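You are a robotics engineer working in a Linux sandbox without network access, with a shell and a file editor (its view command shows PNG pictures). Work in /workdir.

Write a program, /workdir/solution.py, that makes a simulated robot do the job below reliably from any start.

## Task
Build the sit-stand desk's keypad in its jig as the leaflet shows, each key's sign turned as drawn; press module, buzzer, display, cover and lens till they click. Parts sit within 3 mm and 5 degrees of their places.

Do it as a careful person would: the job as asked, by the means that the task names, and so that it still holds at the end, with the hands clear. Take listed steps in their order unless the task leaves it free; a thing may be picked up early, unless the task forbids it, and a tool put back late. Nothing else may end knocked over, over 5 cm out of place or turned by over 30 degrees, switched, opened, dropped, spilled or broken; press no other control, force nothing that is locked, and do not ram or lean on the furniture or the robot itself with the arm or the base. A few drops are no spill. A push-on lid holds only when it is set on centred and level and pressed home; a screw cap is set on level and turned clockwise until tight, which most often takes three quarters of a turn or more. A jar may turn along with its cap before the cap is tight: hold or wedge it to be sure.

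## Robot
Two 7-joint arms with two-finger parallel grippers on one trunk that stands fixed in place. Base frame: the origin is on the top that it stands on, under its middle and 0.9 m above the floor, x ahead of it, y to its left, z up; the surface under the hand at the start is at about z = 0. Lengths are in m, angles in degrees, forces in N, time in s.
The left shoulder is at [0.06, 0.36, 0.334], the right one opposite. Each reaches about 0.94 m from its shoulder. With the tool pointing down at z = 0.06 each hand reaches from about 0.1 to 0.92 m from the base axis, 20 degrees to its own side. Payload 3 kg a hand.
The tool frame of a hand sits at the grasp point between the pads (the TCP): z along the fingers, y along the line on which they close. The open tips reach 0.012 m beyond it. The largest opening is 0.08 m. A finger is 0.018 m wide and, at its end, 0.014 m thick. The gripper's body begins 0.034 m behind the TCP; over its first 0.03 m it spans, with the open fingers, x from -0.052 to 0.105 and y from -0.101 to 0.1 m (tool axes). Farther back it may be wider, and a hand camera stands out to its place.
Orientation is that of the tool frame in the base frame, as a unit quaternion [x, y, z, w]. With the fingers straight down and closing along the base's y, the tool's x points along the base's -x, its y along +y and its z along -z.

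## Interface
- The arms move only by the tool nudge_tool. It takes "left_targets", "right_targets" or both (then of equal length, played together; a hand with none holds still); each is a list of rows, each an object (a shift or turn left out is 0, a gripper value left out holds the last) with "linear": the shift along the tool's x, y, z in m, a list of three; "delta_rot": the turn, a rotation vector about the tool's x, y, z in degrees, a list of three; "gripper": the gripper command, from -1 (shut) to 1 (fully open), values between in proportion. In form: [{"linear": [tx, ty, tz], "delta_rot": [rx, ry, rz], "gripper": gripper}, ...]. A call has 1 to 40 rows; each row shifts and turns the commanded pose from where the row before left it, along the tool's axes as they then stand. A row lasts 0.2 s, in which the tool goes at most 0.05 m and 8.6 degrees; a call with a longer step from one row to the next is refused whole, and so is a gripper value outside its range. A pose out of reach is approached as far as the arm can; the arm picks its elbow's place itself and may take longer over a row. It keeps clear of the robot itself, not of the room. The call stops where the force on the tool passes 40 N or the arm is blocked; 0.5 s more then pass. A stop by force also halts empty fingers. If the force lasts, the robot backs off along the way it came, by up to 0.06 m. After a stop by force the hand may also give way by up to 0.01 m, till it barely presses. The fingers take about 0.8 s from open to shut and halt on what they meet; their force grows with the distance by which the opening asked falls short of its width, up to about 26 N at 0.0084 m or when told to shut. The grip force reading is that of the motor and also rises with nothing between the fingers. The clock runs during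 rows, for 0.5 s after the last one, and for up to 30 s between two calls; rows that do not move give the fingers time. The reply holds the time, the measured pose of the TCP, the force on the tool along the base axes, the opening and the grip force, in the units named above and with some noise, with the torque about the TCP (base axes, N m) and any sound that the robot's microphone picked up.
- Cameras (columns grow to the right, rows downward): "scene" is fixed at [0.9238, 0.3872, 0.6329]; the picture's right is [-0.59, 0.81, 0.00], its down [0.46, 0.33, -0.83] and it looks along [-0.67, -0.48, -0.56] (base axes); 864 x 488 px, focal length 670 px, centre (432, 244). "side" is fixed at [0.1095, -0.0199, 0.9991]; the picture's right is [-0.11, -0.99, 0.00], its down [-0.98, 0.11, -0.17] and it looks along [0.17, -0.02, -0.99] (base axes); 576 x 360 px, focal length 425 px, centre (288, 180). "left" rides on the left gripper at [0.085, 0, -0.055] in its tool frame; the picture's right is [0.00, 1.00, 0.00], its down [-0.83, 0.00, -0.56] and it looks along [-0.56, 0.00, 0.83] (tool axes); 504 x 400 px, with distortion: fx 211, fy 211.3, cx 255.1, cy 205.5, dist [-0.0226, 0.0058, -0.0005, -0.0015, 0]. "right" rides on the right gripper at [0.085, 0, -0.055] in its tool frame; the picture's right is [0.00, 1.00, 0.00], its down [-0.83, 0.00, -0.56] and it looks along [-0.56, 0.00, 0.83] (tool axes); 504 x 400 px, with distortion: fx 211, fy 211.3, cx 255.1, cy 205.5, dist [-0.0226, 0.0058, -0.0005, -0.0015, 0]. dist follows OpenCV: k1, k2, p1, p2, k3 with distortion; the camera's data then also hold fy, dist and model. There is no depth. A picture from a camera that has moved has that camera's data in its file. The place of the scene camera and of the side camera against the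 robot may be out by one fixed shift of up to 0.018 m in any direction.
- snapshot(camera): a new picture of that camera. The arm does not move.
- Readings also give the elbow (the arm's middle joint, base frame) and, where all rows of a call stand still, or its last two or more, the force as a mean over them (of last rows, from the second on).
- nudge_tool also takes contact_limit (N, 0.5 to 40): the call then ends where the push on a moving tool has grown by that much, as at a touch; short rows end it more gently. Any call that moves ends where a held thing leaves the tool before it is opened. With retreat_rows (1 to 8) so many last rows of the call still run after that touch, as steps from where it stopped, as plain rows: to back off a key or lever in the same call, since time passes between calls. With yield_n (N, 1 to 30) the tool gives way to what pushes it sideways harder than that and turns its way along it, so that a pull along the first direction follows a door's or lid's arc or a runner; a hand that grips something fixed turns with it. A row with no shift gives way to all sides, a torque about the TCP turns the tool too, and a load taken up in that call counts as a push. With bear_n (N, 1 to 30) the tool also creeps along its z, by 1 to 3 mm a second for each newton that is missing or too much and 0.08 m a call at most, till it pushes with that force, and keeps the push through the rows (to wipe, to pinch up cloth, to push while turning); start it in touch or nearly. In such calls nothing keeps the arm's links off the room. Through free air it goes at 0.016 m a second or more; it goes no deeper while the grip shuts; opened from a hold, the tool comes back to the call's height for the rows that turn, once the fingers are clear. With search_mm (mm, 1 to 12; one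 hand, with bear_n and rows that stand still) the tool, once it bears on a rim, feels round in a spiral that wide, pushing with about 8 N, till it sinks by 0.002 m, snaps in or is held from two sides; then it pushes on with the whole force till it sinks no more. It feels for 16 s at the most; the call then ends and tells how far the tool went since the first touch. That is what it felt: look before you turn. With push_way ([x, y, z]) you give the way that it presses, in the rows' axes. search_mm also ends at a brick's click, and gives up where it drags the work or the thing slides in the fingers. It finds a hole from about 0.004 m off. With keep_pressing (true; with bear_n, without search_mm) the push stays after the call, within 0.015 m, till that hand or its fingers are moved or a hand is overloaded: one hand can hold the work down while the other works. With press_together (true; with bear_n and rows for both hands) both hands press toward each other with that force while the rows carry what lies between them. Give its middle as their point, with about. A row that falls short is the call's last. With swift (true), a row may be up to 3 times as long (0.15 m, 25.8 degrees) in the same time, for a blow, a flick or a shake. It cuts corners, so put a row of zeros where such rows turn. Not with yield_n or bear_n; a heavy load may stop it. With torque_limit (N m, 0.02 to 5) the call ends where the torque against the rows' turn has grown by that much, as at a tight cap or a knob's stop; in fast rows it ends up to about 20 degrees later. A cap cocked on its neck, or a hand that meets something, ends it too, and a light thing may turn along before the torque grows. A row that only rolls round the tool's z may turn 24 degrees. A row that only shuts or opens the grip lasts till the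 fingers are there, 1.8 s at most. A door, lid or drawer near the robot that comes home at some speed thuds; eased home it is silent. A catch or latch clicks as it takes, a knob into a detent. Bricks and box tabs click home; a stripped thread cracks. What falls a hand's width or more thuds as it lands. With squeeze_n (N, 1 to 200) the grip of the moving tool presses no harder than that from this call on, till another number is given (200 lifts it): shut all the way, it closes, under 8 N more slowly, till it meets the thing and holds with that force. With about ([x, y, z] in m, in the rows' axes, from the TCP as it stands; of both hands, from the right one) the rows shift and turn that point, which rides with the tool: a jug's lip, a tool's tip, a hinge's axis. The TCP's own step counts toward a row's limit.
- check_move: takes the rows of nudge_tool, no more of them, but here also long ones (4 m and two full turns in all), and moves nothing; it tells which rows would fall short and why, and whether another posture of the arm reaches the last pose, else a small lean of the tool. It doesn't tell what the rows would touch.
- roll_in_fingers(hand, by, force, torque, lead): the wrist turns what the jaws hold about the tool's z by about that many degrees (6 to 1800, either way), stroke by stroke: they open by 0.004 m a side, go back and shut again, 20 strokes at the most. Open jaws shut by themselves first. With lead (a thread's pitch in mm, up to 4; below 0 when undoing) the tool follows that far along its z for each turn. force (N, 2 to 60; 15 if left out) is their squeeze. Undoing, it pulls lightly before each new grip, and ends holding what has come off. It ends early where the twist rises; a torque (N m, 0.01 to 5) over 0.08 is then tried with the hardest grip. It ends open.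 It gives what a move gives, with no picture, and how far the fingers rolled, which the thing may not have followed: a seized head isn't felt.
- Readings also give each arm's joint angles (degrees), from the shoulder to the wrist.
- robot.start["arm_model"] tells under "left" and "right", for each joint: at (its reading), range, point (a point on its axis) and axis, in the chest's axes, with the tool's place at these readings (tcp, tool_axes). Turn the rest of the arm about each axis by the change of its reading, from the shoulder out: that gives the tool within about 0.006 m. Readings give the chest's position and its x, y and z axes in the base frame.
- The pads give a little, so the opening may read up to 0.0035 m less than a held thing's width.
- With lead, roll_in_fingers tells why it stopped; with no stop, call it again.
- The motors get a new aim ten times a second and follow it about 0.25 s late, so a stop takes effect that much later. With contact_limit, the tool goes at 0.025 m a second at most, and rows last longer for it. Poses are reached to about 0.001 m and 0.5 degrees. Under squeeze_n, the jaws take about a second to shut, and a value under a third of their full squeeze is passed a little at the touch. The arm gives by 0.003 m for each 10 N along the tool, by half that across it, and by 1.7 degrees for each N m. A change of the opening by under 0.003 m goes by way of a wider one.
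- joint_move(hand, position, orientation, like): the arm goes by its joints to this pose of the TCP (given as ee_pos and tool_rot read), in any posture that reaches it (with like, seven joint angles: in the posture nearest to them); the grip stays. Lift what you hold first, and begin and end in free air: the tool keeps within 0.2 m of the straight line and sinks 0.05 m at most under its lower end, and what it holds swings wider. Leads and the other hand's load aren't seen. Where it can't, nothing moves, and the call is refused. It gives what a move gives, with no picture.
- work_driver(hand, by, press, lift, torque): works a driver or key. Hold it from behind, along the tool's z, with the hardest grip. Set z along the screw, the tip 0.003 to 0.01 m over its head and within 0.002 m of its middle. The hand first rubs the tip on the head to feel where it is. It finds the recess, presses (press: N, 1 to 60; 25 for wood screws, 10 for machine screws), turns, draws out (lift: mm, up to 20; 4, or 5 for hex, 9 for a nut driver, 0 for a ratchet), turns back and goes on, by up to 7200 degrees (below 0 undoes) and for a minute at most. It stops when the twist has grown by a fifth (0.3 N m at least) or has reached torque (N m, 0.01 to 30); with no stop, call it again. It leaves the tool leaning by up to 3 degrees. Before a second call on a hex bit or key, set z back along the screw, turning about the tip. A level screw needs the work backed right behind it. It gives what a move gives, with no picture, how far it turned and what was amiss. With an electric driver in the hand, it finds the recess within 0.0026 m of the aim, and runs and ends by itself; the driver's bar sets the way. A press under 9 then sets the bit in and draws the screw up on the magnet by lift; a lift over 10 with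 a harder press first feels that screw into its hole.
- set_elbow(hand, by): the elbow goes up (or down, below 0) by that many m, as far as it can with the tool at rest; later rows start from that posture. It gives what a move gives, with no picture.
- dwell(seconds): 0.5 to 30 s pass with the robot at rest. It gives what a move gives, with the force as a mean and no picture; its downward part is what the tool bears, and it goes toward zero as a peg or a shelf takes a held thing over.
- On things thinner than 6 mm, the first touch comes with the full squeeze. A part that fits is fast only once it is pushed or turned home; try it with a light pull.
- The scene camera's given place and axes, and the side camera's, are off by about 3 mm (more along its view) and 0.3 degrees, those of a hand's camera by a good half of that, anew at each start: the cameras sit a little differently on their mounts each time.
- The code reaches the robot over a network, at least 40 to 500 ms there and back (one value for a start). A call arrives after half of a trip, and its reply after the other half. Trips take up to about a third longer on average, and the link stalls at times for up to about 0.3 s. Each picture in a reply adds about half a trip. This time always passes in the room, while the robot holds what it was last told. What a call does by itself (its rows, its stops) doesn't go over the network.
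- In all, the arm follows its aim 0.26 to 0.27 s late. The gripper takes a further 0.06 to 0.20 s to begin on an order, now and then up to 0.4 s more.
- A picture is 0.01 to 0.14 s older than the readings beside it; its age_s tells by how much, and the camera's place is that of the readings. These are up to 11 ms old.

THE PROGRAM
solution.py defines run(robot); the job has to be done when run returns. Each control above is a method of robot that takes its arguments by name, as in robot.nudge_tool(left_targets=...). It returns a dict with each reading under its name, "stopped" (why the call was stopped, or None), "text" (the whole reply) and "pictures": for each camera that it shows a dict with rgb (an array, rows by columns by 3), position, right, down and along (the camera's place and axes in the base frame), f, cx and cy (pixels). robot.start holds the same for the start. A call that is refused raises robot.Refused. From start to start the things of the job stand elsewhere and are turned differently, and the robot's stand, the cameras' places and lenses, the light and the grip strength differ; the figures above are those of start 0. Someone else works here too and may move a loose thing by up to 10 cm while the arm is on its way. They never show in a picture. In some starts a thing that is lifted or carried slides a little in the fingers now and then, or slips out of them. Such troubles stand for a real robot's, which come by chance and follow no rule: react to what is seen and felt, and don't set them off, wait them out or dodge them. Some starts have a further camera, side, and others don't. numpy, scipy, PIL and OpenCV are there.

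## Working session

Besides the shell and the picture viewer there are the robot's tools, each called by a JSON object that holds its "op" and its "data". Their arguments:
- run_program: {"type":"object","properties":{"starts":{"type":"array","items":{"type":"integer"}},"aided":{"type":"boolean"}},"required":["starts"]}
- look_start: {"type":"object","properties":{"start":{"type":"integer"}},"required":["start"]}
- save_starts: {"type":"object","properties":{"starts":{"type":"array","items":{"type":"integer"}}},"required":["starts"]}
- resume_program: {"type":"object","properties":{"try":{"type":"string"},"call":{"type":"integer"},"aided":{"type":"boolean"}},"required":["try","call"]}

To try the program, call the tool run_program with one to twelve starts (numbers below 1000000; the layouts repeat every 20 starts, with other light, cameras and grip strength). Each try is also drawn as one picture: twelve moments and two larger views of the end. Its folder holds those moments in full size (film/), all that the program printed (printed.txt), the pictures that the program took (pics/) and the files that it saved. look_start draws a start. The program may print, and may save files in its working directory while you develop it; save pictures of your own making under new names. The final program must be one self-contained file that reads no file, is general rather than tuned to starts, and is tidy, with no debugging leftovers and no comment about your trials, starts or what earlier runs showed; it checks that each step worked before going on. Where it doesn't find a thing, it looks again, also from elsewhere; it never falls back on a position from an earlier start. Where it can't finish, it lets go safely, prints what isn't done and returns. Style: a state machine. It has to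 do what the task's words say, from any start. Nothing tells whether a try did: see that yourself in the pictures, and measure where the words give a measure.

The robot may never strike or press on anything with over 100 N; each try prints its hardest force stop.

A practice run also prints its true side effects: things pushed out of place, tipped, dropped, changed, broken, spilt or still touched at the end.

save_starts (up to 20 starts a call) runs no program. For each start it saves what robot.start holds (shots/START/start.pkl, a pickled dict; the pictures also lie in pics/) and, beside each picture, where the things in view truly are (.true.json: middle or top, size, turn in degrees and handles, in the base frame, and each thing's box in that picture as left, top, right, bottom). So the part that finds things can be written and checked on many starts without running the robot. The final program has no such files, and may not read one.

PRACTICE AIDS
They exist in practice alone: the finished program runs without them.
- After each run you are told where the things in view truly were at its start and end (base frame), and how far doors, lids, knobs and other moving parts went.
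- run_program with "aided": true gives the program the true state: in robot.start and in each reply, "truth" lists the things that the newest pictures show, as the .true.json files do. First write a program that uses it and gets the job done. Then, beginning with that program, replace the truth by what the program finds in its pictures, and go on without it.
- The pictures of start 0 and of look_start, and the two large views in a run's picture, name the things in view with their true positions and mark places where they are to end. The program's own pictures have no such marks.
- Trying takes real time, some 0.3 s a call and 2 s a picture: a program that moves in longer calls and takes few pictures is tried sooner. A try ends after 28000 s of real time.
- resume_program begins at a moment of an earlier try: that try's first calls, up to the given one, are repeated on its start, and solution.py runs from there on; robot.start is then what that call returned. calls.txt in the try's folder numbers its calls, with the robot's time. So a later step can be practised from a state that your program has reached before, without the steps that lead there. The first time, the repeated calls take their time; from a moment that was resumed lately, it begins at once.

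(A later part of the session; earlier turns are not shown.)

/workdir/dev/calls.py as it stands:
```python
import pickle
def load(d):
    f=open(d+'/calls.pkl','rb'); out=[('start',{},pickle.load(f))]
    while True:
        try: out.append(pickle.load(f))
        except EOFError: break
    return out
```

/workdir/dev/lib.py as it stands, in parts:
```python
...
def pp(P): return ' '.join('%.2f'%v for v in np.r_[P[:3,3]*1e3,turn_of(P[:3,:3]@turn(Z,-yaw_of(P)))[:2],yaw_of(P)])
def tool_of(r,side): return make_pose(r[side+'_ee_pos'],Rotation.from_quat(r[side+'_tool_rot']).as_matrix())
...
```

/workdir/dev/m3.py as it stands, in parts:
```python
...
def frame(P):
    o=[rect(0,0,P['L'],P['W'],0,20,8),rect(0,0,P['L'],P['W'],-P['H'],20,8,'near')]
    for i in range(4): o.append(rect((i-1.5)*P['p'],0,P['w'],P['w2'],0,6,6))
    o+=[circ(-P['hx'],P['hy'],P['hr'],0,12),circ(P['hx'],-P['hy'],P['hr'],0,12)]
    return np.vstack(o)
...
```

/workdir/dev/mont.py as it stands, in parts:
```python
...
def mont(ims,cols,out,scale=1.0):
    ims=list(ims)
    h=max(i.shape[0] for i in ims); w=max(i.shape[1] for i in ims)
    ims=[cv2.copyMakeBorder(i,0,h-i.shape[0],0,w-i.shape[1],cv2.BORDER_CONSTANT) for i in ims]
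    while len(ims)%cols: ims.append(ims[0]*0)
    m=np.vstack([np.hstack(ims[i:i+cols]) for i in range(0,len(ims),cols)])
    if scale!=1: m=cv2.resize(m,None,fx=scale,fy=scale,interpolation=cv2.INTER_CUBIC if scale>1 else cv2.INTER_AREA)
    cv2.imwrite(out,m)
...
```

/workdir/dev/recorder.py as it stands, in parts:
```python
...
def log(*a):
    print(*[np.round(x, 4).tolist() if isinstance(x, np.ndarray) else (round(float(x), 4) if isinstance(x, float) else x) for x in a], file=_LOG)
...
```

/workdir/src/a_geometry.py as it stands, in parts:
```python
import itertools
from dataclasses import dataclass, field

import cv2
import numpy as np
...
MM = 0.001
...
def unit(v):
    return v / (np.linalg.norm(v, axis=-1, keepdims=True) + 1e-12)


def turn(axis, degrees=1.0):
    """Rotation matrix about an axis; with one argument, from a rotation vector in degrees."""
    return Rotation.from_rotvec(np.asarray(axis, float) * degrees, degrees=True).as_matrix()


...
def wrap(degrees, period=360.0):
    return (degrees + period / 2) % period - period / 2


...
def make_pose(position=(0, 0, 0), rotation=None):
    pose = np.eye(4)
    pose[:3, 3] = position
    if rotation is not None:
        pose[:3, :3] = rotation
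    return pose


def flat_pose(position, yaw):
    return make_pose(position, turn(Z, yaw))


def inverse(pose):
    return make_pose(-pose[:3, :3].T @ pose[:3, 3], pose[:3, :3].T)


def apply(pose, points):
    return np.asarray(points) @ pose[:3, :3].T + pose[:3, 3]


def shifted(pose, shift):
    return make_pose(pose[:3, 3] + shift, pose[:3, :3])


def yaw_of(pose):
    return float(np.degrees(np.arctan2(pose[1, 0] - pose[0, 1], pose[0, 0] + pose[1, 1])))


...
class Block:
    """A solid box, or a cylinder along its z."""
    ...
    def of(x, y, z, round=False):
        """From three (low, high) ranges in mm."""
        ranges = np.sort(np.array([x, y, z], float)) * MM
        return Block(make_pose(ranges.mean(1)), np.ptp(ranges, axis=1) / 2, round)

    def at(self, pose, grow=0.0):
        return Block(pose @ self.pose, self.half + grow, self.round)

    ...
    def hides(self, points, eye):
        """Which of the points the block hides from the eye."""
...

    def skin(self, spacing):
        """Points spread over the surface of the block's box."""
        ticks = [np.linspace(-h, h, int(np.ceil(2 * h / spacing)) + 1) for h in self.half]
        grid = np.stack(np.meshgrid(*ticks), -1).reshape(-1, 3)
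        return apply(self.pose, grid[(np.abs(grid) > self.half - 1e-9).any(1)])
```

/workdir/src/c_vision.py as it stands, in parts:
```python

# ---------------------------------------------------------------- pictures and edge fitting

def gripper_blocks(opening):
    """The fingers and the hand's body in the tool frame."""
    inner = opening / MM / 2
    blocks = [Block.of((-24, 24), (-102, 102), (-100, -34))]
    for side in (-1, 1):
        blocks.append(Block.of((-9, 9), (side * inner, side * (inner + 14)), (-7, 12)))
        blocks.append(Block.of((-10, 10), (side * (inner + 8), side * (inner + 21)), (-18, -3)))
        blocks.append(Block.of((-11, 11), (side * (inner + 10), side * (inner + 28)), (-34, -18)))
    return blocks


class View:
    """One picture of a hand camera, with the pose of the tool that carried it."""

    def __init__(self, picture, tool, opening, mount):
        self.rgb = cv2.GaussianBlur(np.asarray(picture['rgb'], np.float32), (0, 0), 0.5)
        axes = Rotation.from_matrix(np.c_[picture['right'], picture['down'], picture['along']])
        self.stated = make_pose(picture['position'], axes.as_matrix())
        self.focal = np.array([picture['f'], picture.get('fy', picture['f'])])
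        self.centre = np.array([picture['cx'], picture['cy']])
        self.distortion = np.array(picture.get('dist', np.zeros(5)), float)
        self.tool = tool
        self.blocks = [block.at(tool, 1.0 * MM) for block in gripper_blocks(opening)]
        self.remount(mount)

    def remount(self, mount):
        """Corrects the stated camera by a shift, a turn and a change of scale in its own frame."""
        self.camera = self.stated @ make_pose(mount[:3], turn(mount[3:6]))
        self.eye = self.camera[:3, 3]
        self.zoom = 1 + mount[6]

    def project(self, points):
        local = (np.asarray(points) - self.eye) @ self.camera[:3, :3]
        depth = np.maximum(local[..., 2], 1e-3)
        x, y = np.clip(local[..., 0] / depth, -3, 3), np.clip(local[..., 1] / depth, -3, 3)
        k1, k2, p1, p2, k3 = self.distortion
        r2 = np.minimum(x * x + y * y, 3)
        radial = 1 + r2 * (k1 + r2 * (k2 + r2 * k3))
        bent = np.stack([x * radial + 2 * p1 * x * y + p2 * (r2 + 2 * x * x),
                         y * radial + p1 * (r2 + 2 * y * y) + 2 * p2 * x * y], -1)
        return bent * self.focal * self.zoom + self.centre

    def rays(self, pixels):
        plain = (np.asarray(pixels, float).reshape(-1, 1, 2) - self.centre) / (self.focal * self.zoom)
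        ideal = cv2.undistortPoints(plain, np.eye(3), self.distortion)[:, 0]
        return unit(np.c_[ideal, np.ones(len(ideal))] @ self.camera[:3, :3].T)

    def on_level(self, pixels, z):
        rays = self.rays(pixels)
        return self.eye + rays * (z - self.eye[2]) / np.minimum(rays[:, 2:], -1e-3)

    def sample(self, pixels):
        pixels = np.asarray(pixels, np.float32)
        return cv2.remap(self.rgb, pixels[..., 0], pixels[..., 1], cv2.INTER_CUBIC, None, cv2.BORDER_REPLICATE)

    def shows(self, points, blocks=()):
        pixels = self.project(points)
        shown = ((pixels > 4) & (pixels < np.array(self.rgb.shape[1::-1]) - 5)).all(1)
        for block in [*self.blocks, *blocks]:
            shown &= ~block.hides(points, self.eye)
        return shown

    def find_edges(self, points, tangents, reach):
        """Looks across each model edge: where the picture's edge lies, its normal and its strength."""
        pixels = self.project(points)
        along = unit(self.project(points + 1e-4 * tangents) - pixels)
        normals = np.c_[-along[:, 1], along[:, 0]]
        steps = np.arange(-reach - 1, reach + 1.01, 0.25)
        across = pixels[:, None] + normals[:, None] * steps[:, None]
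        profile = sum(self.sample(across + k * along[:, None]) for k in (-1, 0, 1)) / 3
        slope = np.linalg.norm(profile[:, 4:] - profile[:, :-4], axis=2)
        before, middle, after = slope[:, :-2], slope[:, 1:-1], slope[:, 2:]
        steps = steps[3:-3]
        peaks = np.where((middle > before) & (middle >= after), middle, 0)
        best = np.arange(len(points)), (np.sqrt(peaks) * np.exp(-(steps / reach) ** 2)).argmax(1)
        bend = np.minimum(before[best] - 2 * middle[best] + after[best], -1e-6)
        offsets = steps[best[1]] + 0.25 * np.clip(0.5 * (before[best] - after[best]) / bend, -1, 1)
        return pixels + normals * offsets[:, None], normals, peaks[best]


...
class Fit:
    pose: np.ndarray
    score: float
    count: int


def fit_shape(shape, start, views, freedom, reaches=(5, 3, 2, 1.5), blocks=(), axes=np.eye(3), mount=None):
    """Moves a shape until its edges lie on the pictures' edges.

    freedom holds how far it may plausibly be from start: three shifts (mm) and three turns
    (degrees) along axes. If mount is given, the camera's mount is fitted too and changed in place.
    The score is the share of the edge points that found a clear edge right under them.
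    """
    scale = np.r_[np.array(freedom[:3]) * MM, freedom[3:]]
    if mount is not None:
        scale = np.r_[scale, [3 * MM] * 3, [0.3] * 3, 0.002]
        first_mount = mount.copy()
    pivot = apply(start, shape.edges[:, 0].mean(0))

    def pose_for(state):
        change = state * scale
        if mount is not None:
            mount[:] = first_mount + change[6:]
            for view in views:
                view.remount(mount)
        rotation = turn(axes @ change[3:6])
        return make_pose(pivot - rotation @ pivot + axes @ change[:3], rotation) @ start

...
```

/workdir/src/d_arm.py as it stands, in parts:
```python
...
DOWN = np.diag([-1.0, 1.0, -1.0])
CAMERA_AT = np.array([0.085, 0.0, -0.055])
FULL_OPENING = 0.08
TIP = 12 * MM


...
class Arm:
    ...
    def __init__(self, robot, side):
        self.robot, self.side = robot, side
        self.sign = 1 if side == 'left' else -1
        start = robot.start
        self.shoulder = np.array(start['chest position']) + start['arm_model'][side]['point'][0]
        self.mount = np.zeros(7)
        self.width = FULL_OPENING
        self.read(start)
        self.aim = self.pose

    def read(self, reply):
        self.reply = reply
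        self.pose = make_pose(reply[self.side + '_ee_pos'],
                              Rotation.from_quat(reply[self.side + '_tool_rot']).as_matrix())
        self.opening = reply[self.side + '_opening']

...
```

```bash
cd /workdir && cat > src/b_shapes.py <<'EOF'


# ---------------------------------------------------------------- the parts and the leaflet's steps

class Shape:
    """A rigid thing as a camera sees it: points along its edges, and the solids that hide them.

    Measures are given in mm. An edge point shows when either of its two normals faces the camera.
    """

    def __init__(self, spacing):
        self.spacing = spacing
        self.edges = np.zeros((0, 4, 3))
        self.blocks = []

    def add(self, points, tangents, first, second):
        rows = np.stack(np.broadcast_arrays(np.asarray(points) * MM, tangents, first, second), 1)
        self.edges = np.concatenate([self.edges, rows])
        return self

    def line(self, a, b, first=Z, second=Z):
        a, b = np.array(a, float), np.array(b, float)
        count = max(1, int(np.linalg.norm(b - a) / self.spacing))
        along = (np.arange(count)[:, None] + 1) / (count + 1)
        return self.add(a + (b - a) * along, unit(b - a), first, second)

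    def polygon(self, corners, z):
        for a, b in zip(corners, corners[1:] + corners[:1]):
            self.line((*a, z), (*b, z))
        return self

    def rect(self, x, y, length, width, z, face=Z, wall=0):
        """A level rectangle. It shows with its face, or with its wall (1 outer, -1 inner)."""
        centre, half = np.array([x, y, z], float), np.array([length, width, 0]) / 2
        for out, along in ((X, Y), (Y, X), (-X, Y), (-Y, X)):
            middle = centre + out * half
            self.line(middle - along * half, middle + along * half, face, wall * out)
        return self

    def circle(self, x, y, radius, z, face=Z, wall=0):
        angles = np.linspace(0, 2 * np.pi, max(10, int(6.3 * radius / self.spacing)), endpoint=False)
        out = np.c_[np.cos(angles), np.sin(angles), 0 * angles]
        return self.add([x, y, z] + radius * out, np.cross(Z, out), face, wall * out)

    def solid(self, length, width, low, high, round=False, at=(0, 0)):
        self.blocks.append(Block.of((at[0] - length / 2, at[0] + length / 2),
                                    (at[1] - width / 2, at[1] + width / 2), (low, high), round))
        return self

    def box(self, length, width, low, high, foot=True):
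        self.rect(0, 0, length, width, high, Z, 1).solid(length, width, low, high)
        if foot:
            self.rect(0, 0, length, width, low, -Z, 1)
        if high - low > 3:
            for i, j in itertools.product((-1, 1), repeat=2):
                corner = (i * length / 2, j * width / 2)
                self.line((*corner, low), (*corner, high), i * X, j * Y)
        return self

    def drum(self, radius, low, high, foot=True):
        self.circle(0, 0, radius, high, Z, 1).solid(2 * radius, 2 * radius, low, high, round=True)
        return self.circle(0, 0, radius, low, -Z, 1) if foot else self

    @cached_property
    def skin(self):
        return np.concatenate([block.skin(max(2 * MM, block.half.max() / 8)) for block in self.blocks])

    @cached_property
    def centre(self):
        return (self.skin.min(0) + self.skin.max(0)) / 2

    @cached_property
    def size(self):
        return np.ptp(self.skin, axis=0)

    def blocks_at(self, pose, grow=0.0):
        return [block.at(pose, grow) for block in self.blocks]

    def turned(self, pose, rotation):
        """The pose after a turn about the shape's centre, given in the shape's own axes."""
        return pose @ make_pose(self.centre - rotation @ self.centre, rotation)

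    def resting(self, place, rotation, level):
        """The pose in which the shape rests on a level, with its centre over a place."""
        position = np.r_[place[:2], 0] - rotation @ self.centre
        position[2] = level - (self.skin @ rotation[2]).min()
        return make_pose(position, rotation)

    def seen_from(self, eye):
        """The edge points that show from an eye in the shape's own frame, and their tangents."""
        to_eye = unit(eye - self.edges[:, 0])
        facing = np.einsum('nij,nj->ni', self.edges[:, 2:], to_eye).max(1) > 0.15
        points, tangents = self.edges[facing, 0], self.edges[facing, 1]
        for block in self.blocks:
            way, radius = eye - block.pose[:3, 3], block.half[0]
            if block.round and block.half[2] > 2 * MM and np.hypot(*way[:2]) > 0.4 * np.linalg.norm(way):
                angles = np.arctan2(way[1], way[0]) + np.array([-1, 1]) * np.arccos(radius / np.hypot(*way[:2]))
                sides = [[radius * np.cos(a), radius * np.sin(a), z * block.half[2]]
                         for a in angles for z in np.linspace(-0.7, 0.7, 5)]
                points = np.r_[points, apply(block.pose, sides)]
                tangents = np.r_[tangents, np.tile(Z, (len(sides), 1))]
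        shown = np.ones(len(points), bool)
        for block in self.blocks:
            shown &= ~block.at(np.eye(4), -0.3 * MM).hides(points, eye)
        return points[shown], tangents[shown]


# Places on the keypad in mm: x runs from the display's end to the keys' end, y to the rear.
KEYS_X = (-22, 12, 46, 80)
PINS = ((-5, 18.5), (63, -18.5))
DISPLAY_AT, MODULE_AT, BUZZER_AT, FRAME_AT = (-68, 10.4), (-89, -14.4), (-57, -14.4), (29, 0)
NEITHER = np.zeros(3)


def jig_shape():
    """The wooden jig with the keypad's shell in it; its origin is level with the wood's top."""
    shape = Shape(5).solid(227.2, 75.2, -7, 0).rect(0, 0, 211.2, 59.2, 0)
    shape.rect(0, 0, 227.2, 75.2, 0, NEITHER, -1).rect(0, 0, 227.2, 75.2, 0, NEITHER, 1)
    for pin in PINS:
        shape.solid(4, 4, 0, 8, round=True, at=pin)
    return shape


def board_shape():
    shape = Shape(2.5).solid(202, 50, 0, 1.6).rect(0, 0, 201.6, 49.8, 1.6, NEITHER, -1)
    for x in KEYS_X:
        shape.circle(x, 0, 10.56, 3.7, NEITHER, -1).circle(x, 0, 8.44, 3.7, NEITHER, 1).circle(x, 0, 6.1, 1.9)
    shape.circle(*BUZZER_AT, 8.0, 3.7, NEITHER, -1).circle(*BUZZER_AT, 6.3, 3.7, NEITHER, 1)
    for x, y in PINS:
        shape.circle(x, y, 2.6, 1.6)
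    return shape


def frame_shape():
    shape = Shape(3).box(134.8, 46, 0, 10.5)
    for z, face in ((10.5, Z), (0, -Z)):
        for x in KEYS_X:
            shape.rect(x - FRAME_AT[0], 0, 26.75, 26.75, z, face)
        for x, y in PINS:
            shape.circle(x - FRAME_AT[0], y, 2.5, z, face)
    return shape


def cover_shape():
    shape = Shape(3).box(209.7, 58, 0, 13.7).rect(*DISPLAY_AT, 43.8, 22.2, 13.7)
    for x in KEYS_X:
        shape.rect(x, 0, 23.7, 23.7, 13.7)
    return shape


def key_shape(sign, head=None):
    shape = Shape(1.6).box(21.6, 21.6, 4.1, 15.6, foot=False).box(26.1, 26.1, 0, 4.1)
    shape.rect(0, 0, 18, 18, 0, -Z).polygon(sign, 15.6)
    return shape.circle(*head, 15.6) if head else shape


@dataclass(eq=False)
class Kind:
    """A kind of part. The fingers hold it by the first solid of its shape."""
    name: str
    shape: Shape
    colour: tuple           # logarithms of red / green, blue / green and brightness, against the table
    tips: float = 0         # mm from the part's bottom up to the fingertips
    period: int = 360       # degrees after which it is the same again; 0 if it is round
    closing: int = 1        # the axis along which the fingers close to put it in

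    @property
    def body(self):
        return self.shape.blocks[0]

    @property
    def small(self):
        return self.shape.size[0] < 0.06


GREY = (-0.09, 0.14)
MAT_COLOUR = (-0.31, 0.38, -0.5)
JIG = Kind('jig', jig_shape(), (*GREY, -0.95))
BOARD = Kind('circuit board', board_shape(), (-0.65, -0.38, -0.75), tips=-1)
MODULE = Kind('radio module', Shape(1.2).box(17.8, 11.8, 0, 8.4).rect(0, 0, 11.9, 9, 9.5).solid(12, 9, 8, 9.5),
              (-0.5, 0.7, -0.6), tips=3.5, period=180)
BUZZER = Kind('buzzer', Shape(1.0).drum(5.7, 0, 9.4).circle(0, 0, 1.2, 9.4), (-0.03, 0.04, -1.3),
              tips=3.5, period=0)
DISPLAY = Kind('display', Shape(2).box(45.8, 23.9, 0, 10).rect(0, 0, 43.5, 21.6, 10), (-0.04, 0.02, -1.0),
               tips=3.5, period=180, closing=0)
DOME = Kind('key dome', Shape(1.0).drum(7.9, 0, 7.2).drum(5.4, 7.2, 9.6, foot=False), (0.31, -0.28, -0.1),
            tips=3, period=0)
FRAME = Kind('key frame', frame_shape(), (-0.03, 0.03, 0.15), tips=3.5, period=180)
ARROW = Kind('arrow key', key_shape([(0, 6.6), (7.2, -5.6), (-7.2, -5.6)]), (*GREY, -0.55), tips=8)
SIT = Kind('sit key', key_shape([(-3.6, 2.7), (-0.9, 2.7), (-0.9, -1.7), (4.6, -1.9), (4.8, -8.7), (2.1, -8.7),
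                                 (2.1, -4.5), (-3.4, -4.3)], (-2, 6, 2.6)), (-0.6, 0.72, -0.7), tips=8)
STAND = Kind('stand key', key_shape([(-2.9, 3.9), (2.9, 3.9), (2.8, -9.3), (-2.8, -9.3)], (0, 6.9, 2.55)),
             (-0.88, -0.47, -0.8), tips=8)
COVER = Kind('cover', cover_shape(), (*GREY, -0.85), tips=5)
LENS = Kind('lens', Shape(2).box(49.6, 27, 4, 5.7).solid(43, 21, 0, 4), (0.74, -0.04, -1.3), tips=3.7, period=180)


@dataclass(eq=False)
class Step:
    """One part's place on the keypad, in mm from the middle of the board's underside."""
    kind: Kind
    at: tuple
    seat: float             # height of the part's bottom when it is home
    entry: float            # how far above that it first meets its guides
    guide: Kind             # the part that it is lined up with
    yaw: float = 0
    clicks: bool = False
    floor: float = 0        # height, over the seat, of what lies under the fingertips

    @property
    def pose(self):
        return flat_pose(np.array([*self.at, self.seat]) * MM, self.yaw)


STEPS = [
    Step(BOARD, (0, 0), 0, 12, JIG, floor=1.3),
    Step(MODULE, MODULE_AT, 1.6, 3, BOARD, clicks=True),
    Step(BUZZER, BUZZER_AT, 1.6, 3, BOARD, clicks=True),
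    Step(DISPLAY, DISPLAY_AT, 1.6, 3, BOARD, clicks=True),
    *[Step(DOME, (x, 0), 1.6, 3, BOARD) for x in KEYS_X],
    Step(FRAME, FRAME_AT, 1.6, 11, BOARD),
    Step(ARROW, (KEYS_X[0], 0), 6.1, 6, FRAME),
    Step(ARROW, (KEYS_X[1], 0), 6.1, 6, FRAME, yaw=180),
    Step(SIT, (KEYS_X[2], 0), 6.1, 6, FRAME),
    Step(STAND, (KEYS_X[3], 0), 6.1, 6, FRAME),
    Step(COVER, (0, 0), 1.2, 10, FRAME, clicks=True),
    Step(LENS, DISPLAY_AT, 10.9, 4, COVER, clicks=True, floor=4),
]

# Heights as the arms read them.
TABLE_TOP, MAT_TOP, JIG_TOP, BOARD_SEAT = 0.5 * MM, 9.0 * MM, 16.0 * MM, 15.2 * MM
EOF
python3 - <<'EOF'
s=open('src/a_geometry.py').read()
s=s.replace("from dataclasses import dataclass, field\n","from dataclasses import dataclass, field\nfrom functools import cached_property\n")
old=s[s.index("    def skin(self"):]
s=s.replace(old,'''    def skin(self, spacing):
        """Points spread over the surface."""
        ticks = [np.linspace(-1, 1, 2 * int(np.ceil(h / spacing)) + 1) for h in self.half]
        grid = np.stack(np.meshgrid(*ticks), -1).reshape(-1, 3)
        grid = grid[(np.abs(grid) > 1 - 1e-9).any(1)]
        if self.round:
            grid[:, :2] = unit(grid[:, :2]) * np.abs(grid[:, :2]).max(1, keepdims=True)
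        return apply(self.pose, grid * self.half)
''')
open('src/a_geometry.py','w').write(s)
s=open('src/c_vision.py').read()
old=s[:s.index("    def project(self")]
new='''

# ---------------------------------------------------------------- pictures and edge fitting

CAMERA = make_pose((0.085, 0, -0.055), turn(Y, -34.25) @ turn(Z, 90))
FULL_OPENING = 0.08
TIP = 12 * MM


def finger_blocks(opening):
    """The two fingers in the tool frame."""
    inner = opening / MM / 2
    return [Block.of((-wide, wide), (side * (inner + near), side * (inner + far)), span)
            for wide, near, far, span in ((9, 0, 14, (-7, 12)), (10, 6, 21, (-18, -3)), (11, 8, 28, (-34, -18)))
            for side in (-1, 1)]


@dataclass
class Mount:
    """What is known of one hand camera's errors."""
    error: np.ndarray = field(default_factory=lambda: np.zeros(7))      # shift, turn and scale in its own frame
    offsets: list = field(default_factory=list)                         # its stated places against the tool's
    white: np.ndarray = field(default_factory=lambda: np.ones(3))       # the table's colour in its pictures

    def balance(self, views):
        pixels = np.concatenate([view.rgb[:250:5, ::5].reshape(-1, 3) for view in views])
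        by_blue = pixels[np.argsort(pixels[:, 2] / (pixels[:, 0] + 1))]
        self.white = np.median(by_blue[len(pixels) // 12:len(pixels) // 3], axis=0)


def likeness(rgb, colour):
    """From 0 to 1: how much white-balanced pixels look like a colour, in shade or with some gloss."""
    rgb = np.maximum(rgb, 0) + 0.02
    hue = np.stack([np.log(rgb[..., 0] / rgb[..., 1]), np.log(rgb[..., 2] / rgb[..., 1])], -1)
    strength = np.hypot(*colour[:2])
    along = np.array(colour[:2]) / strength
    return np.exp(-((hue @ along - strength) / (0.08 + 0.35 * strength)) ** 2
                  - ((hue @ [-along[1], along[0]]) / (0.07 + 0.15 * strength)) ** 2
                  - ((np.log(rgb.mean(-1)) - colour[2]) / 0.8) ** 2)


class View:
    """One picture of a hand camera, with the pose of the tool that carried it."""

    def __init__(self, picture, tool, opening, mount):
        self.rgb = cv2.GaussianBlur(np.asarray(picture['rgb'], np.float32), (0, 0), 0.5)
        axes = Rotation.from_matrix(np.c_[picture['right'], picture['down'], picture['along']])
        self.stated = make_pose(picture['position'], axes.as_matrix())
        self.focal = np.array([picture['f'], picture.get('fy', picture['f'])])
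        self.centre = np.array([picture['cx'], picture['cy']])
        self.distortion = np.array(picture.get('dist', np.zeros(5)), float)
        self.mount = mount
        mount.offsets.append(self.stated[:3, 3] - (tool @ CAMERA)[:3, 3])
        self.remount()
        self.open = np.zeros(self.rgb.shape[:2], np.uint8)
        self.open[4:-4, 4:-4] = 1
        for block in [*finger_blocks(opening), Block.of((-24, 22), (-102, 102), (-60, -34))]:
            outline = self.project(block.at(self.tool, 1.0 * MM).skin(0.03))
            cv2.fillConvexPoly(self.open, cv2.convexHull(outline.round().astype(np.int32)), 0)

    def remount(self):
        """Takes over what the mount knows by now."""
        error, nominal = self.mount.error, shifted(self.stated, -np.median(self.mount.offsets, axis=0))
        self.tool = nominal @ inverse(CAMERA)
        self.camera = nominal @ make_pose(error[:3], turn(error[3:6]))
        self.eye = self.camera[:3, 3]
        self.zoom = 1 + error[6]

'''
s=s.replace(old,new)
old=s[s.index("    def on_level"):s.index("    def find_edges")]
s=s.replace(old,'''    def sample(self, pixels):
        pixels = np.asarray(pixels, np.float32)
        return cv2.remap(self.rgb, pixels[..., 0], pixels[..., 1], cv2.INTER_CUBIC, None, cv2.BORDER_REPLICATE)

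    def colours(self, points):
        return self.sample(self.project(np.atleast_3d(points.T).T)).reshape(points.shape) / self.mount.white

    def shows(self, points, blocks=()):
        pixels = np.clip(self.project(points).round().astype(int), 0, np.array(self.open.shape[::-1]) - 1)
        shown = self.open[pixels[..., 1], pixels[..., 0]] > 0
        for block in blocks:
            shown &= ~block.hides(points, self.eye)
        return shown

''')
s=s.replace("np.atleast_3d(points.T).T","points if points.ndim == 3 else points[None]")
s=s.replace("""        return self.sample(self.project(points if points.ndim == 3 else points[None])).reshape(points.shape) / self.mount.white
""","""        pixels = self.project(points if points.ndim == 3 else points[None])
        return self.sample(pixels).reshape(points.shape) / self.mount.white
""")
s=s.replace("first_mount = mount.copy()","first_error = mount.error").replace("""            mount[:] = first_mount + change[6:]
            for view in views:
                view.remount(mount)""","""            mount.error = first_error + change[6:]
            for view in views:
                view.remount()""").replace("is fitted too and changed in place","is fitted too")
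s=s.replace("""    count: int

""","""    count: int

    @property
    def evidence(self):
        \"\"\"Grows with each edge point that is found and falls with each one that is missing.\"\"\"
        return self.count * (self.score - 0.3)

""").replace("pivot = apply(start, shape.edges[:, 0].mean(0))","pivot = apply(start, shape.centre)")
open('src/c_vision.py','w').write(s)
EOF
cat > src/d_search.py <<'EOF'


# ---------------------------------------------------------------- finding things in pictures

CUBE_TURNS = Rotation.create_group('O').as_matrix().round()


@dataclass(eq=False)
class Thing:
    kind: Kind
    pose: np.ndarray
    score: float = 0.0

    @property
    def centre(self):
        return apply(self.pose, self.kind.shape.centre)

    def blocks(self, grow=0.0):
        return self.kind.shape.blocks_at(self.pose, grow)


class TopView:
    """Pictures laid flat on one level; each spot comes from the picture that sees it most steeply."""
    CELL = 1.5 * MM

    def __init__(self, views, level):
        eyes = np.array([view.eye[:2] for view in views])
        self.low = np.maximum(eyes.min(0) - 0.2, (0.06, -0.6))
        high = np.minimum(eyes.max(0) + 0.2, (0.6, 0.6))
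        xs, ys = (np.arange(a, b, self.CELL) for a, b in zip(self.low, high))
        points = np.stack(np.broadcast_arrays(xs[None], ys[:, None], level), -1)
        self.rgb = np.ones(points.shape, np.float32)
        self.grain = np.zeros((*points.shape[:2], 2), np.float32)
        steepest = np.full(points.shape[:2], 0.6)
        for view in views:
            shown = cv2.erode(view.shows(points).astype(np.uint8), np.ones((3, 3)))
            steep = shown * unit(view.eye - points)[..., 2]
            rgb, better = view.colours(points).astype(np.float32), steep > steepest
            self.rgb[better], steepest[better] = rgb[better], steep[better]
            self.grain[better] = self.grain_of(rgb)[better]
        self.grain = cv2.GaussianBlur(self.grain, (0, 0), 0.7)
        self.seen = steepest > 0.6

    @staticmethod
    def grain_of(rgb):
        """Each spot's edge direction as a doubled angle, with a strength that levels off at 1."""
        tone = np.log(np.maximum(rgb, 0) + 0.1)
        slope = cv2.Sobel(tone, -1, 1, 0, scale=1 / 8) + 1j * cv2.Sobel(tone, -1, 0, 1, scale=1 / 8)
        doubled = (slope ** 2).sum(-1)
        doubled /= np.abs(doubled) + 0.1 ** 2
        return np.stack([doubled.real, doubled.imag], -1)

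    def place(self, cells):
        return self.low + np.asarray(cells) * self.CELL

    def match(self, shape, rotation):
        """For each spot, how well the shape's outline fits with its centre there."""
        points, tangents = shape.seen_from(shape.centre + rotation.T @ [0.02, 0.02, 1])
        cells = np.round((points - shape.centre) @ rotation[:2].T / self.CELL).astype(int)
        doubled = -(tangents @ rotation[:2].T @ [1, 1j]) ** 2
        reach = np.abs(cells).max(0)
        stencil = np.zeros(2 * reach[::-1] + 1, complex)
        np.add.at(stencil, tuple((cells + reach).T[::-1]), doubled / np.abs(doubled).sum())
        return sum(cv2.filter2D(self.grain[..., i], -1, part.astype(np.float32), borderType=cv2.BORDER_CONSTANT)
                   for i, part in enumerate((stencil.real, stencil.imag)))

    def candidates(self, kind, rest, count):
        """The likeliest places and turns for a thing that lies with one of its sides up."""
        size = np.abs(rest) @ kind.shape.size
        period = 180 if abs(size[0] - size[1]) > 2 * MM else 90 if kind.period else 1
        yaws = np.arange(0, period, min(15, 0.4 / size[:2].max()))
        matches = np.array([self.match(kind.shape, turn(Z, yaw) @ rest) for yaw in yaws])
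        width = int(size[:2].min() / self.CELL) | 1
        colour = cv2.blur(likeness(self.rgb, kind.colour).astype(np.float32), (width, width))
        score = matches.max(0) * np.sqrt(np.clip(colour / 0.3, 0.1, 1))
        peaks = np.argwhere((score == cv2.dilate(score, np.ones((width, width)))) & (score > 0.1))
        peaks = sorted(peaks, key=lambda cell: -score[tuple(cell)])[:count]
        return [(self.place(cell[::-1]), turn(Z, yaws[matches[:, cell[0], cell[1]].argmax()]) @ rest)
                for cell in peaks]


def find_mat(views):
    top = TopView(views, MAT_TOP)
    mask = ((likeness(top.rgb, MAT_COLOUR) > 0.4) & top.seen).astype(np.uint8)
    _, labels, stats, _ = cv2.connectedComponentsWithStats(cv2.morphologyEx(mask, cv2.MORPH_OPEN, np.ones((5, 5))))
    large = 1 + np.flatnonzero(stats[1:, cv2.CC_STAT_AREA] * top.CELL ** 2 > 0.04 ** 2)
    if not len(large):
        return None
    centre, size, yaw = cv2.minAreaRect(np.argwhere(np.isin(labels, large))[:, ::-1].astype(np.float32))
    return Block(flat_pose([*top.place(centre), 0], yaw), np.r_[(np.array(size) + 1) * top.CELL / 2, MAT_TOP])


def find_leaflet(first, second):
    """The leaflet's stand as a block behind its printed face, from two pictures of it."""
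    sift = cv2.SIFT_create(contrastThreshold=0.015)
    (spots1, marks1), (spots2, marks2) = (
        sift.detectAndCompute(cv2.cvtColor(view.rgb, cv2.COLOR_RGB2GRAY).astype(np.uint8), view.open)
        for view in (first, second))
    pairs = [a for a, b in cv2.BFMatcher().knnMatch(marks1, marks2, k=2) if a.distance < 0.85 * b.distance]
    rays1 = first.rays([spots1[pair.queryIdx].pt for pair in pairs])
    rays2 = second.rays([spots2[pair.trainIdx].pt for pair in pairs])
    across, base = np.cross(rays1, rays2), second.eye - first.eye
    lengths = (np.cross(base, rays2) * across).sum(1) / (across ** 2).sum(1)
    points = first.eye + rays1 * lengths[:, None]
    points = points[(np.abs(unit(across) @ base) < 3 * MM) & (lengths > 0) & (lengths < 0.7) & (points[:, 2] > 0.03)]
    if len(points) < 12:
        return None
    triples = points[np.random.default_rng(0).integers(len(points), size=(500, 3))]
    normals = unit(np.cross(triples[:, 1] - triples[:, 0], triples[:, 2] - triples[:, 0]))
    near = np.abs(normals @ points.T - (normals * triples[:, 0]).sum(1, keepdims=True)) < 3 * MM
    face = points[near[(near.sum(1) * (np.abs(normals[:, 0]) > 0.5)).argmax()]]
    if len(face) < 12:
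        return None
    normal = np.linalg.svd(face - face.mean(0))[2][2]
    normal *= np.sign(normal[0])
    sideways = unit(np.cross(Z, normal))
    pose = make_pose(face.mean(0), np.c_[normal, sideways, np.cross(normal, sideways)])
    span = apply(inverse(pose), face)[:, 1] / MM
    return Block.of((0, 100), (span.min() - 60, span.max() + 60), (-250, 250)).at(pose)


def rests_of(kind):
    """The ways in which a thing can lie, the flat one first."""
    if not kind.small:
        return [np.eye(3)]
    square = abs(kind.shape.size[0] - kind.shape.size[1]) < MM
    return [np.eye(3), turn(X, 90)] + ([] if square else [turn(Y, 90)])


def lookalikes(kind):
    """The turns that leave a thing's rough outline as it is, but not the thing itself."""
    found = []
    for rotation in sorted(CUBE_TURNS, key=lambda r: -np.trace(r) - 10 * r[2, 2]):
        same_outline = abs(rotation[2, 2]) == 1 and np.allclose(np.abs(rotation) @ kind.shape.size, kind.shape.size)
        is_new = all((other.T @ rotation)[2, 2] < 1 or wrap(yaw_of(other.T @ rotation), kind.period or 90)
                     for other in found)
        if same_outline and is_new and (rotation[2, 2] > 0 or kind.small or kind is FRAME):
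            found.append(rotation)
    return found


def colour_share(kind, pose, views, blocks=()):
    """From 0 to 1: how well the better half of a thing's surface shows its colour."""
    points = apply(pose, kind.body.at(np.eye(4), -min(1.2 * MM, kind.body.half.min())).skin(kind.body.half.max() / 4))
    shares = []
    for view in views:
        shown = points[view.shows(points, blocks)]
        if len(shown) > 5:
            values = np.sort(likeness(view.colours(shown), kind.colour))
            shares.append(values[len(values) // 2:].mean())
    return max(shares, default=0.0)


def best_views(point, views, count=3):
    shown = [view for view in views if view.shows(point + 5 * MM * np.array([X, -X, Y, -Y])).all()]
    return sorted(shown, key=lambda view: np.linalg.norm(view.eye - point))[:count]


def fit_best(shape, starts, views, freedom, **options):
    return max((fit_shape(shape, start, views, freedom, **options) for start in starts), key=lambda f: f.evidence)


def recognise(kind, starts, views, blocks=()):
    """The thing of a kind that best explains the pictures near some rough poses."""
    shape = kind.shape
    tilt = 8 if kind.small else 2
    fit = fit_best(shape, starts, views, (3, 3, 2, tilt, tilt, 8), reaches=(4, 3, 2, 2, 1.5), blocks=blocks)
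    fit = fit_best(shape, [shape.turned(fit.pose, rotation) for rotation in lookalikes(kind)], views,
                   (2, 2, 2, tilt, tilt, 4), reaches=(3, 2, 1.5), blocks=blocks)
    colour = colour_share(kind, fit.pose, views, blocks)
    return Thing(kind, fit.pose, fit.score * min(1.0, 0.3 + 1.4 * colour))
EOF
git init -q 2>/dev/null; mv src/d_arm.py src/f_arm.py
python3 - <<'EOF'
s=open('src/f_arm.py').read()
s=s.replace("CAMERA_AT = np.array([0.085, 0.0, -0.055])\nFULL_OPENING = 0.08\nTIP = 12 * MM\n","").replace("self.mount = np.zeros(7)","self.mount = Mount()")
open('src/f_arm.py','w').write(s)
EOF
cat > dev/data.py <<'EOF'
exec(open('/workdir/dev/lib.py').read())
from calls import load
KINDS={'circuit board':BOARD,'radio module':MODULE,'buzzer':BUZZER,'height display':DISPLAY,'key dome':DOME,'key frame':FRAME,'arrow keycap':ARROW,'sit keycap':SIT,'stand keycap':STAND,'keypad cover':COVER,'display lens':LENS}
def dataset(d):
    c=load(d); out={'left':[], 'right':[]}; last=c[0][2]; truth={}; M={s:Mount() for s in out}
    for n,kw,r in c:
        if 'left_ee_pos' in r: last=r
        if n=='snapshot':
            s=kw['camera']; out[s].append(View(r['pictures'][s],tool_of(last,s),0.08,M[s]))
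        for o in r.get('truth') or []:
            if o.get('size'): truth[(o['name'],round(o['centre'][0],2),round(o['centre'][1],2))]=o
    truth=list(truth.values())
    b=[o for o in truth if o['name']=='circuit board'][0]['centre']
    jig=flat_pose([b[0]-0.18,b[1]-0.135,0.016],-90)
    fits={}
    for s in out:
        fits[s]=fit_shape(JIG.shape,jig,out[s][9:14],(5,5,0.1,0.1,0.1,2),reaches=(8,6,4,3,2,1.5),mount=M[s])
        M[s].balance(out[s][:9])
        for v in out[s]: v.remount()
    return out,truth,jig,fits
EOF
cat > dev/t7.py <<'EOF'
exec(open('/workdir/dev/data.py').read())
for k in KINDS.values(): print(k.name,len(lookalikes(k)),len(rests_of(k)),end='; ')
ims=[]
for st in (22,24,25,27,33,34,37):
    out,truth,jig,fits=dataset(f'runs/012_start{st}')
    print(st,[pp(inverse(jig)@f.pose)+' %.2f'%f.score for f in fits.values()],out['left'][0].mount.white.round())
    V=out['left'][:9]+out['right'][:9]
    t=time.time(); m=find_mat(V); print('  mat',pp(m.pose),(m.half*2e3).round(1),round(time.time()-t,2))
    for a,b in ((out['right'][3],out['right'][4]),(out['left'][-1],out['left'][10])):
        L=find_leaflet(a,b)
        if L is None: print('  none'); continue
        n=L.pose[:3,0]; p=L.pose[:3,3]-n*L.half[0]; y=jig[1,3]
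        print('  leaflet x0 %.1f lean %.1f yaw %.1f'%((p@n-n[1]*y)/n[0]*1e3,np.degrees(np.arcsin(n[2])),np.degrees(np.arctan2(n[1],n[0]))),L.pose[1,3].round(3),L.half[1].round(3),[(o['centre'],o['yaw']) for o in truth if 'leaflet' in o['name']])
    if st in (24,33):
        top=TopView(V,0.018); ims.append(np.clip(top.rgb[::-1,:,::-1].transpose(1,0,2)[::-1]*150,0,255).astype(np.uint8))
mont(ims,1,'v/a.png',1.5)
EOF
python3 dev/t7.py
```

```text
circuit board 2 1; radio module 2 3; buzzer 2 2; display 2 3; key dome 2 2; key frame 2 1; arrow key 8 2; sit key 8 2; stand key 8 2; cover 2 1; lens 2 3; 22 ['-0.10 0.08 -0.30 0.08 0.00 -0.17 0.90', '-0.30 -0.04 -0.20 0.05 0.06 -0.09 0.92'] [147. 129.  99.]
  mat 285.75 100.27 0.00 0.00 0.00 90.00 [618. 279.  18.] 1.02
  leaflet x0 472.9 lean -30.1 yaw -3.1 -0.051 0.1 [([0.57, 0.054, 0.133], -92.0)]
  leaflet x0 469.2 lean -30.8 yaw -1.7 0.098 0.213 [([0.57, 0.054, 0.133], -92.0)]
24 ['0.19 -0.29 -0.23 -0.03 -0.04 0.02 0.91', '0.01 -0.31 -0.24 -0.07 -0.01 0.04 0.93'] [120. 105.  81.]
  mat 334.83 49.59 0.00 0.00 0.00 0.16 [279.8 621.5  18. ] 0.79
  leaflet x0 524.6 lean -29.3 yaw -1.7 -0.066 0.119 [([0.624, 0.075, 0.133], -92.0)]
  leaflet x0 522.3 lean -30.8 yaw -1.6 0.055 0.231 [([0.624, 0.075, 0.133], -92.0)]
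25 ['-0.03 0.09 -0.17 0.02 0.04 -0.15 0.93', '-0.07 0.06 -0.41 0.12 0.02 0.34 0.88'] [173. 164. 136.]
  mat 335.25 49.93 0.00 0.00 0.00 0.00 [279. 621.  18.] 0.77
  none
  leaflet x0 532.1 lean -29.4 yaw -4.1 0.068 0.224 [([0.635, 0.093, 0.133], -94.0)]
27 ['-0.00 0.06 -0.21 0.07 0.03 -0.01 0.92', '-0.16 0.02 -0.27 0.10 0.03 -0.06 0.92'] [117. 105.  82.]
  mat 335.25 50.05 0.00 0.00 0.00 90.00 [621. 279.  18.] 0.76
  none
  leaflet x0 511.2 lean -28.5 yaw -3.0 0.051 0.214 [([0.608, 0.007, 0.133], -93.0)]
33 ['0.14 0.25 -0.00 0.05 -0.00 0.02 0.97', '0.09 0.00 -0.21 0.02 -0.00 0.09 0.94'] [173. 150. 111.]
  mat 285.75 148.85 0.00 0.00 0.00 0.00 [279. 618.  18.] 0.77
  none
  none
34 ['0.02 -0.01 -0.25 0.06 -0.05 0.15 0.90', '-0.56 0.33 -0.11 0.03 -0.05 0.07 0.93'] [135. 120.  93.]
  mat 335.25 49.94 0.00 0.00 0.00 90.00 [619.5 279.   18. ] 0.77
  leaflet x0 519.2 lean -29.8 yaw -3.8 -0.069 0.118 [([0.618, 0.042, 0.133], -94.0)]
  leaflet x0 518.7 lean -29.4 yaw -3.9 0.047 0.224 [([0.618, 0.042, 0.133], -94.0)]
37 ['0.06 0.08 -0.26 0.05 -0.05 -0.02 0.94', '0.02 -0.13 -0.28 -0.05 -0.05 -0.21 0.88'] [120. 114.  88.]
  mat 334.50 -49.71 0.00 0.00 0.00 0.00 [280.5 621.   18. ] 0.78
  leaflet x0 518.7 lean -30.2 yaw 1.3 -0.046 0.114 [([0.618, -0.02, 0.133], -89.0)]
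  leaflet x0 519.4 lean -28.8 yaw 0.8 -0.043 0.229 [([0.618, -0.02, 0.133], -89.0)]/tmp/libsrc.py:639: RuntimeWarning: invalid value encountered in divide
  lengths = (np.cross(base, rays2) * across).sum(1) / (across ** 2).sum(1)
```

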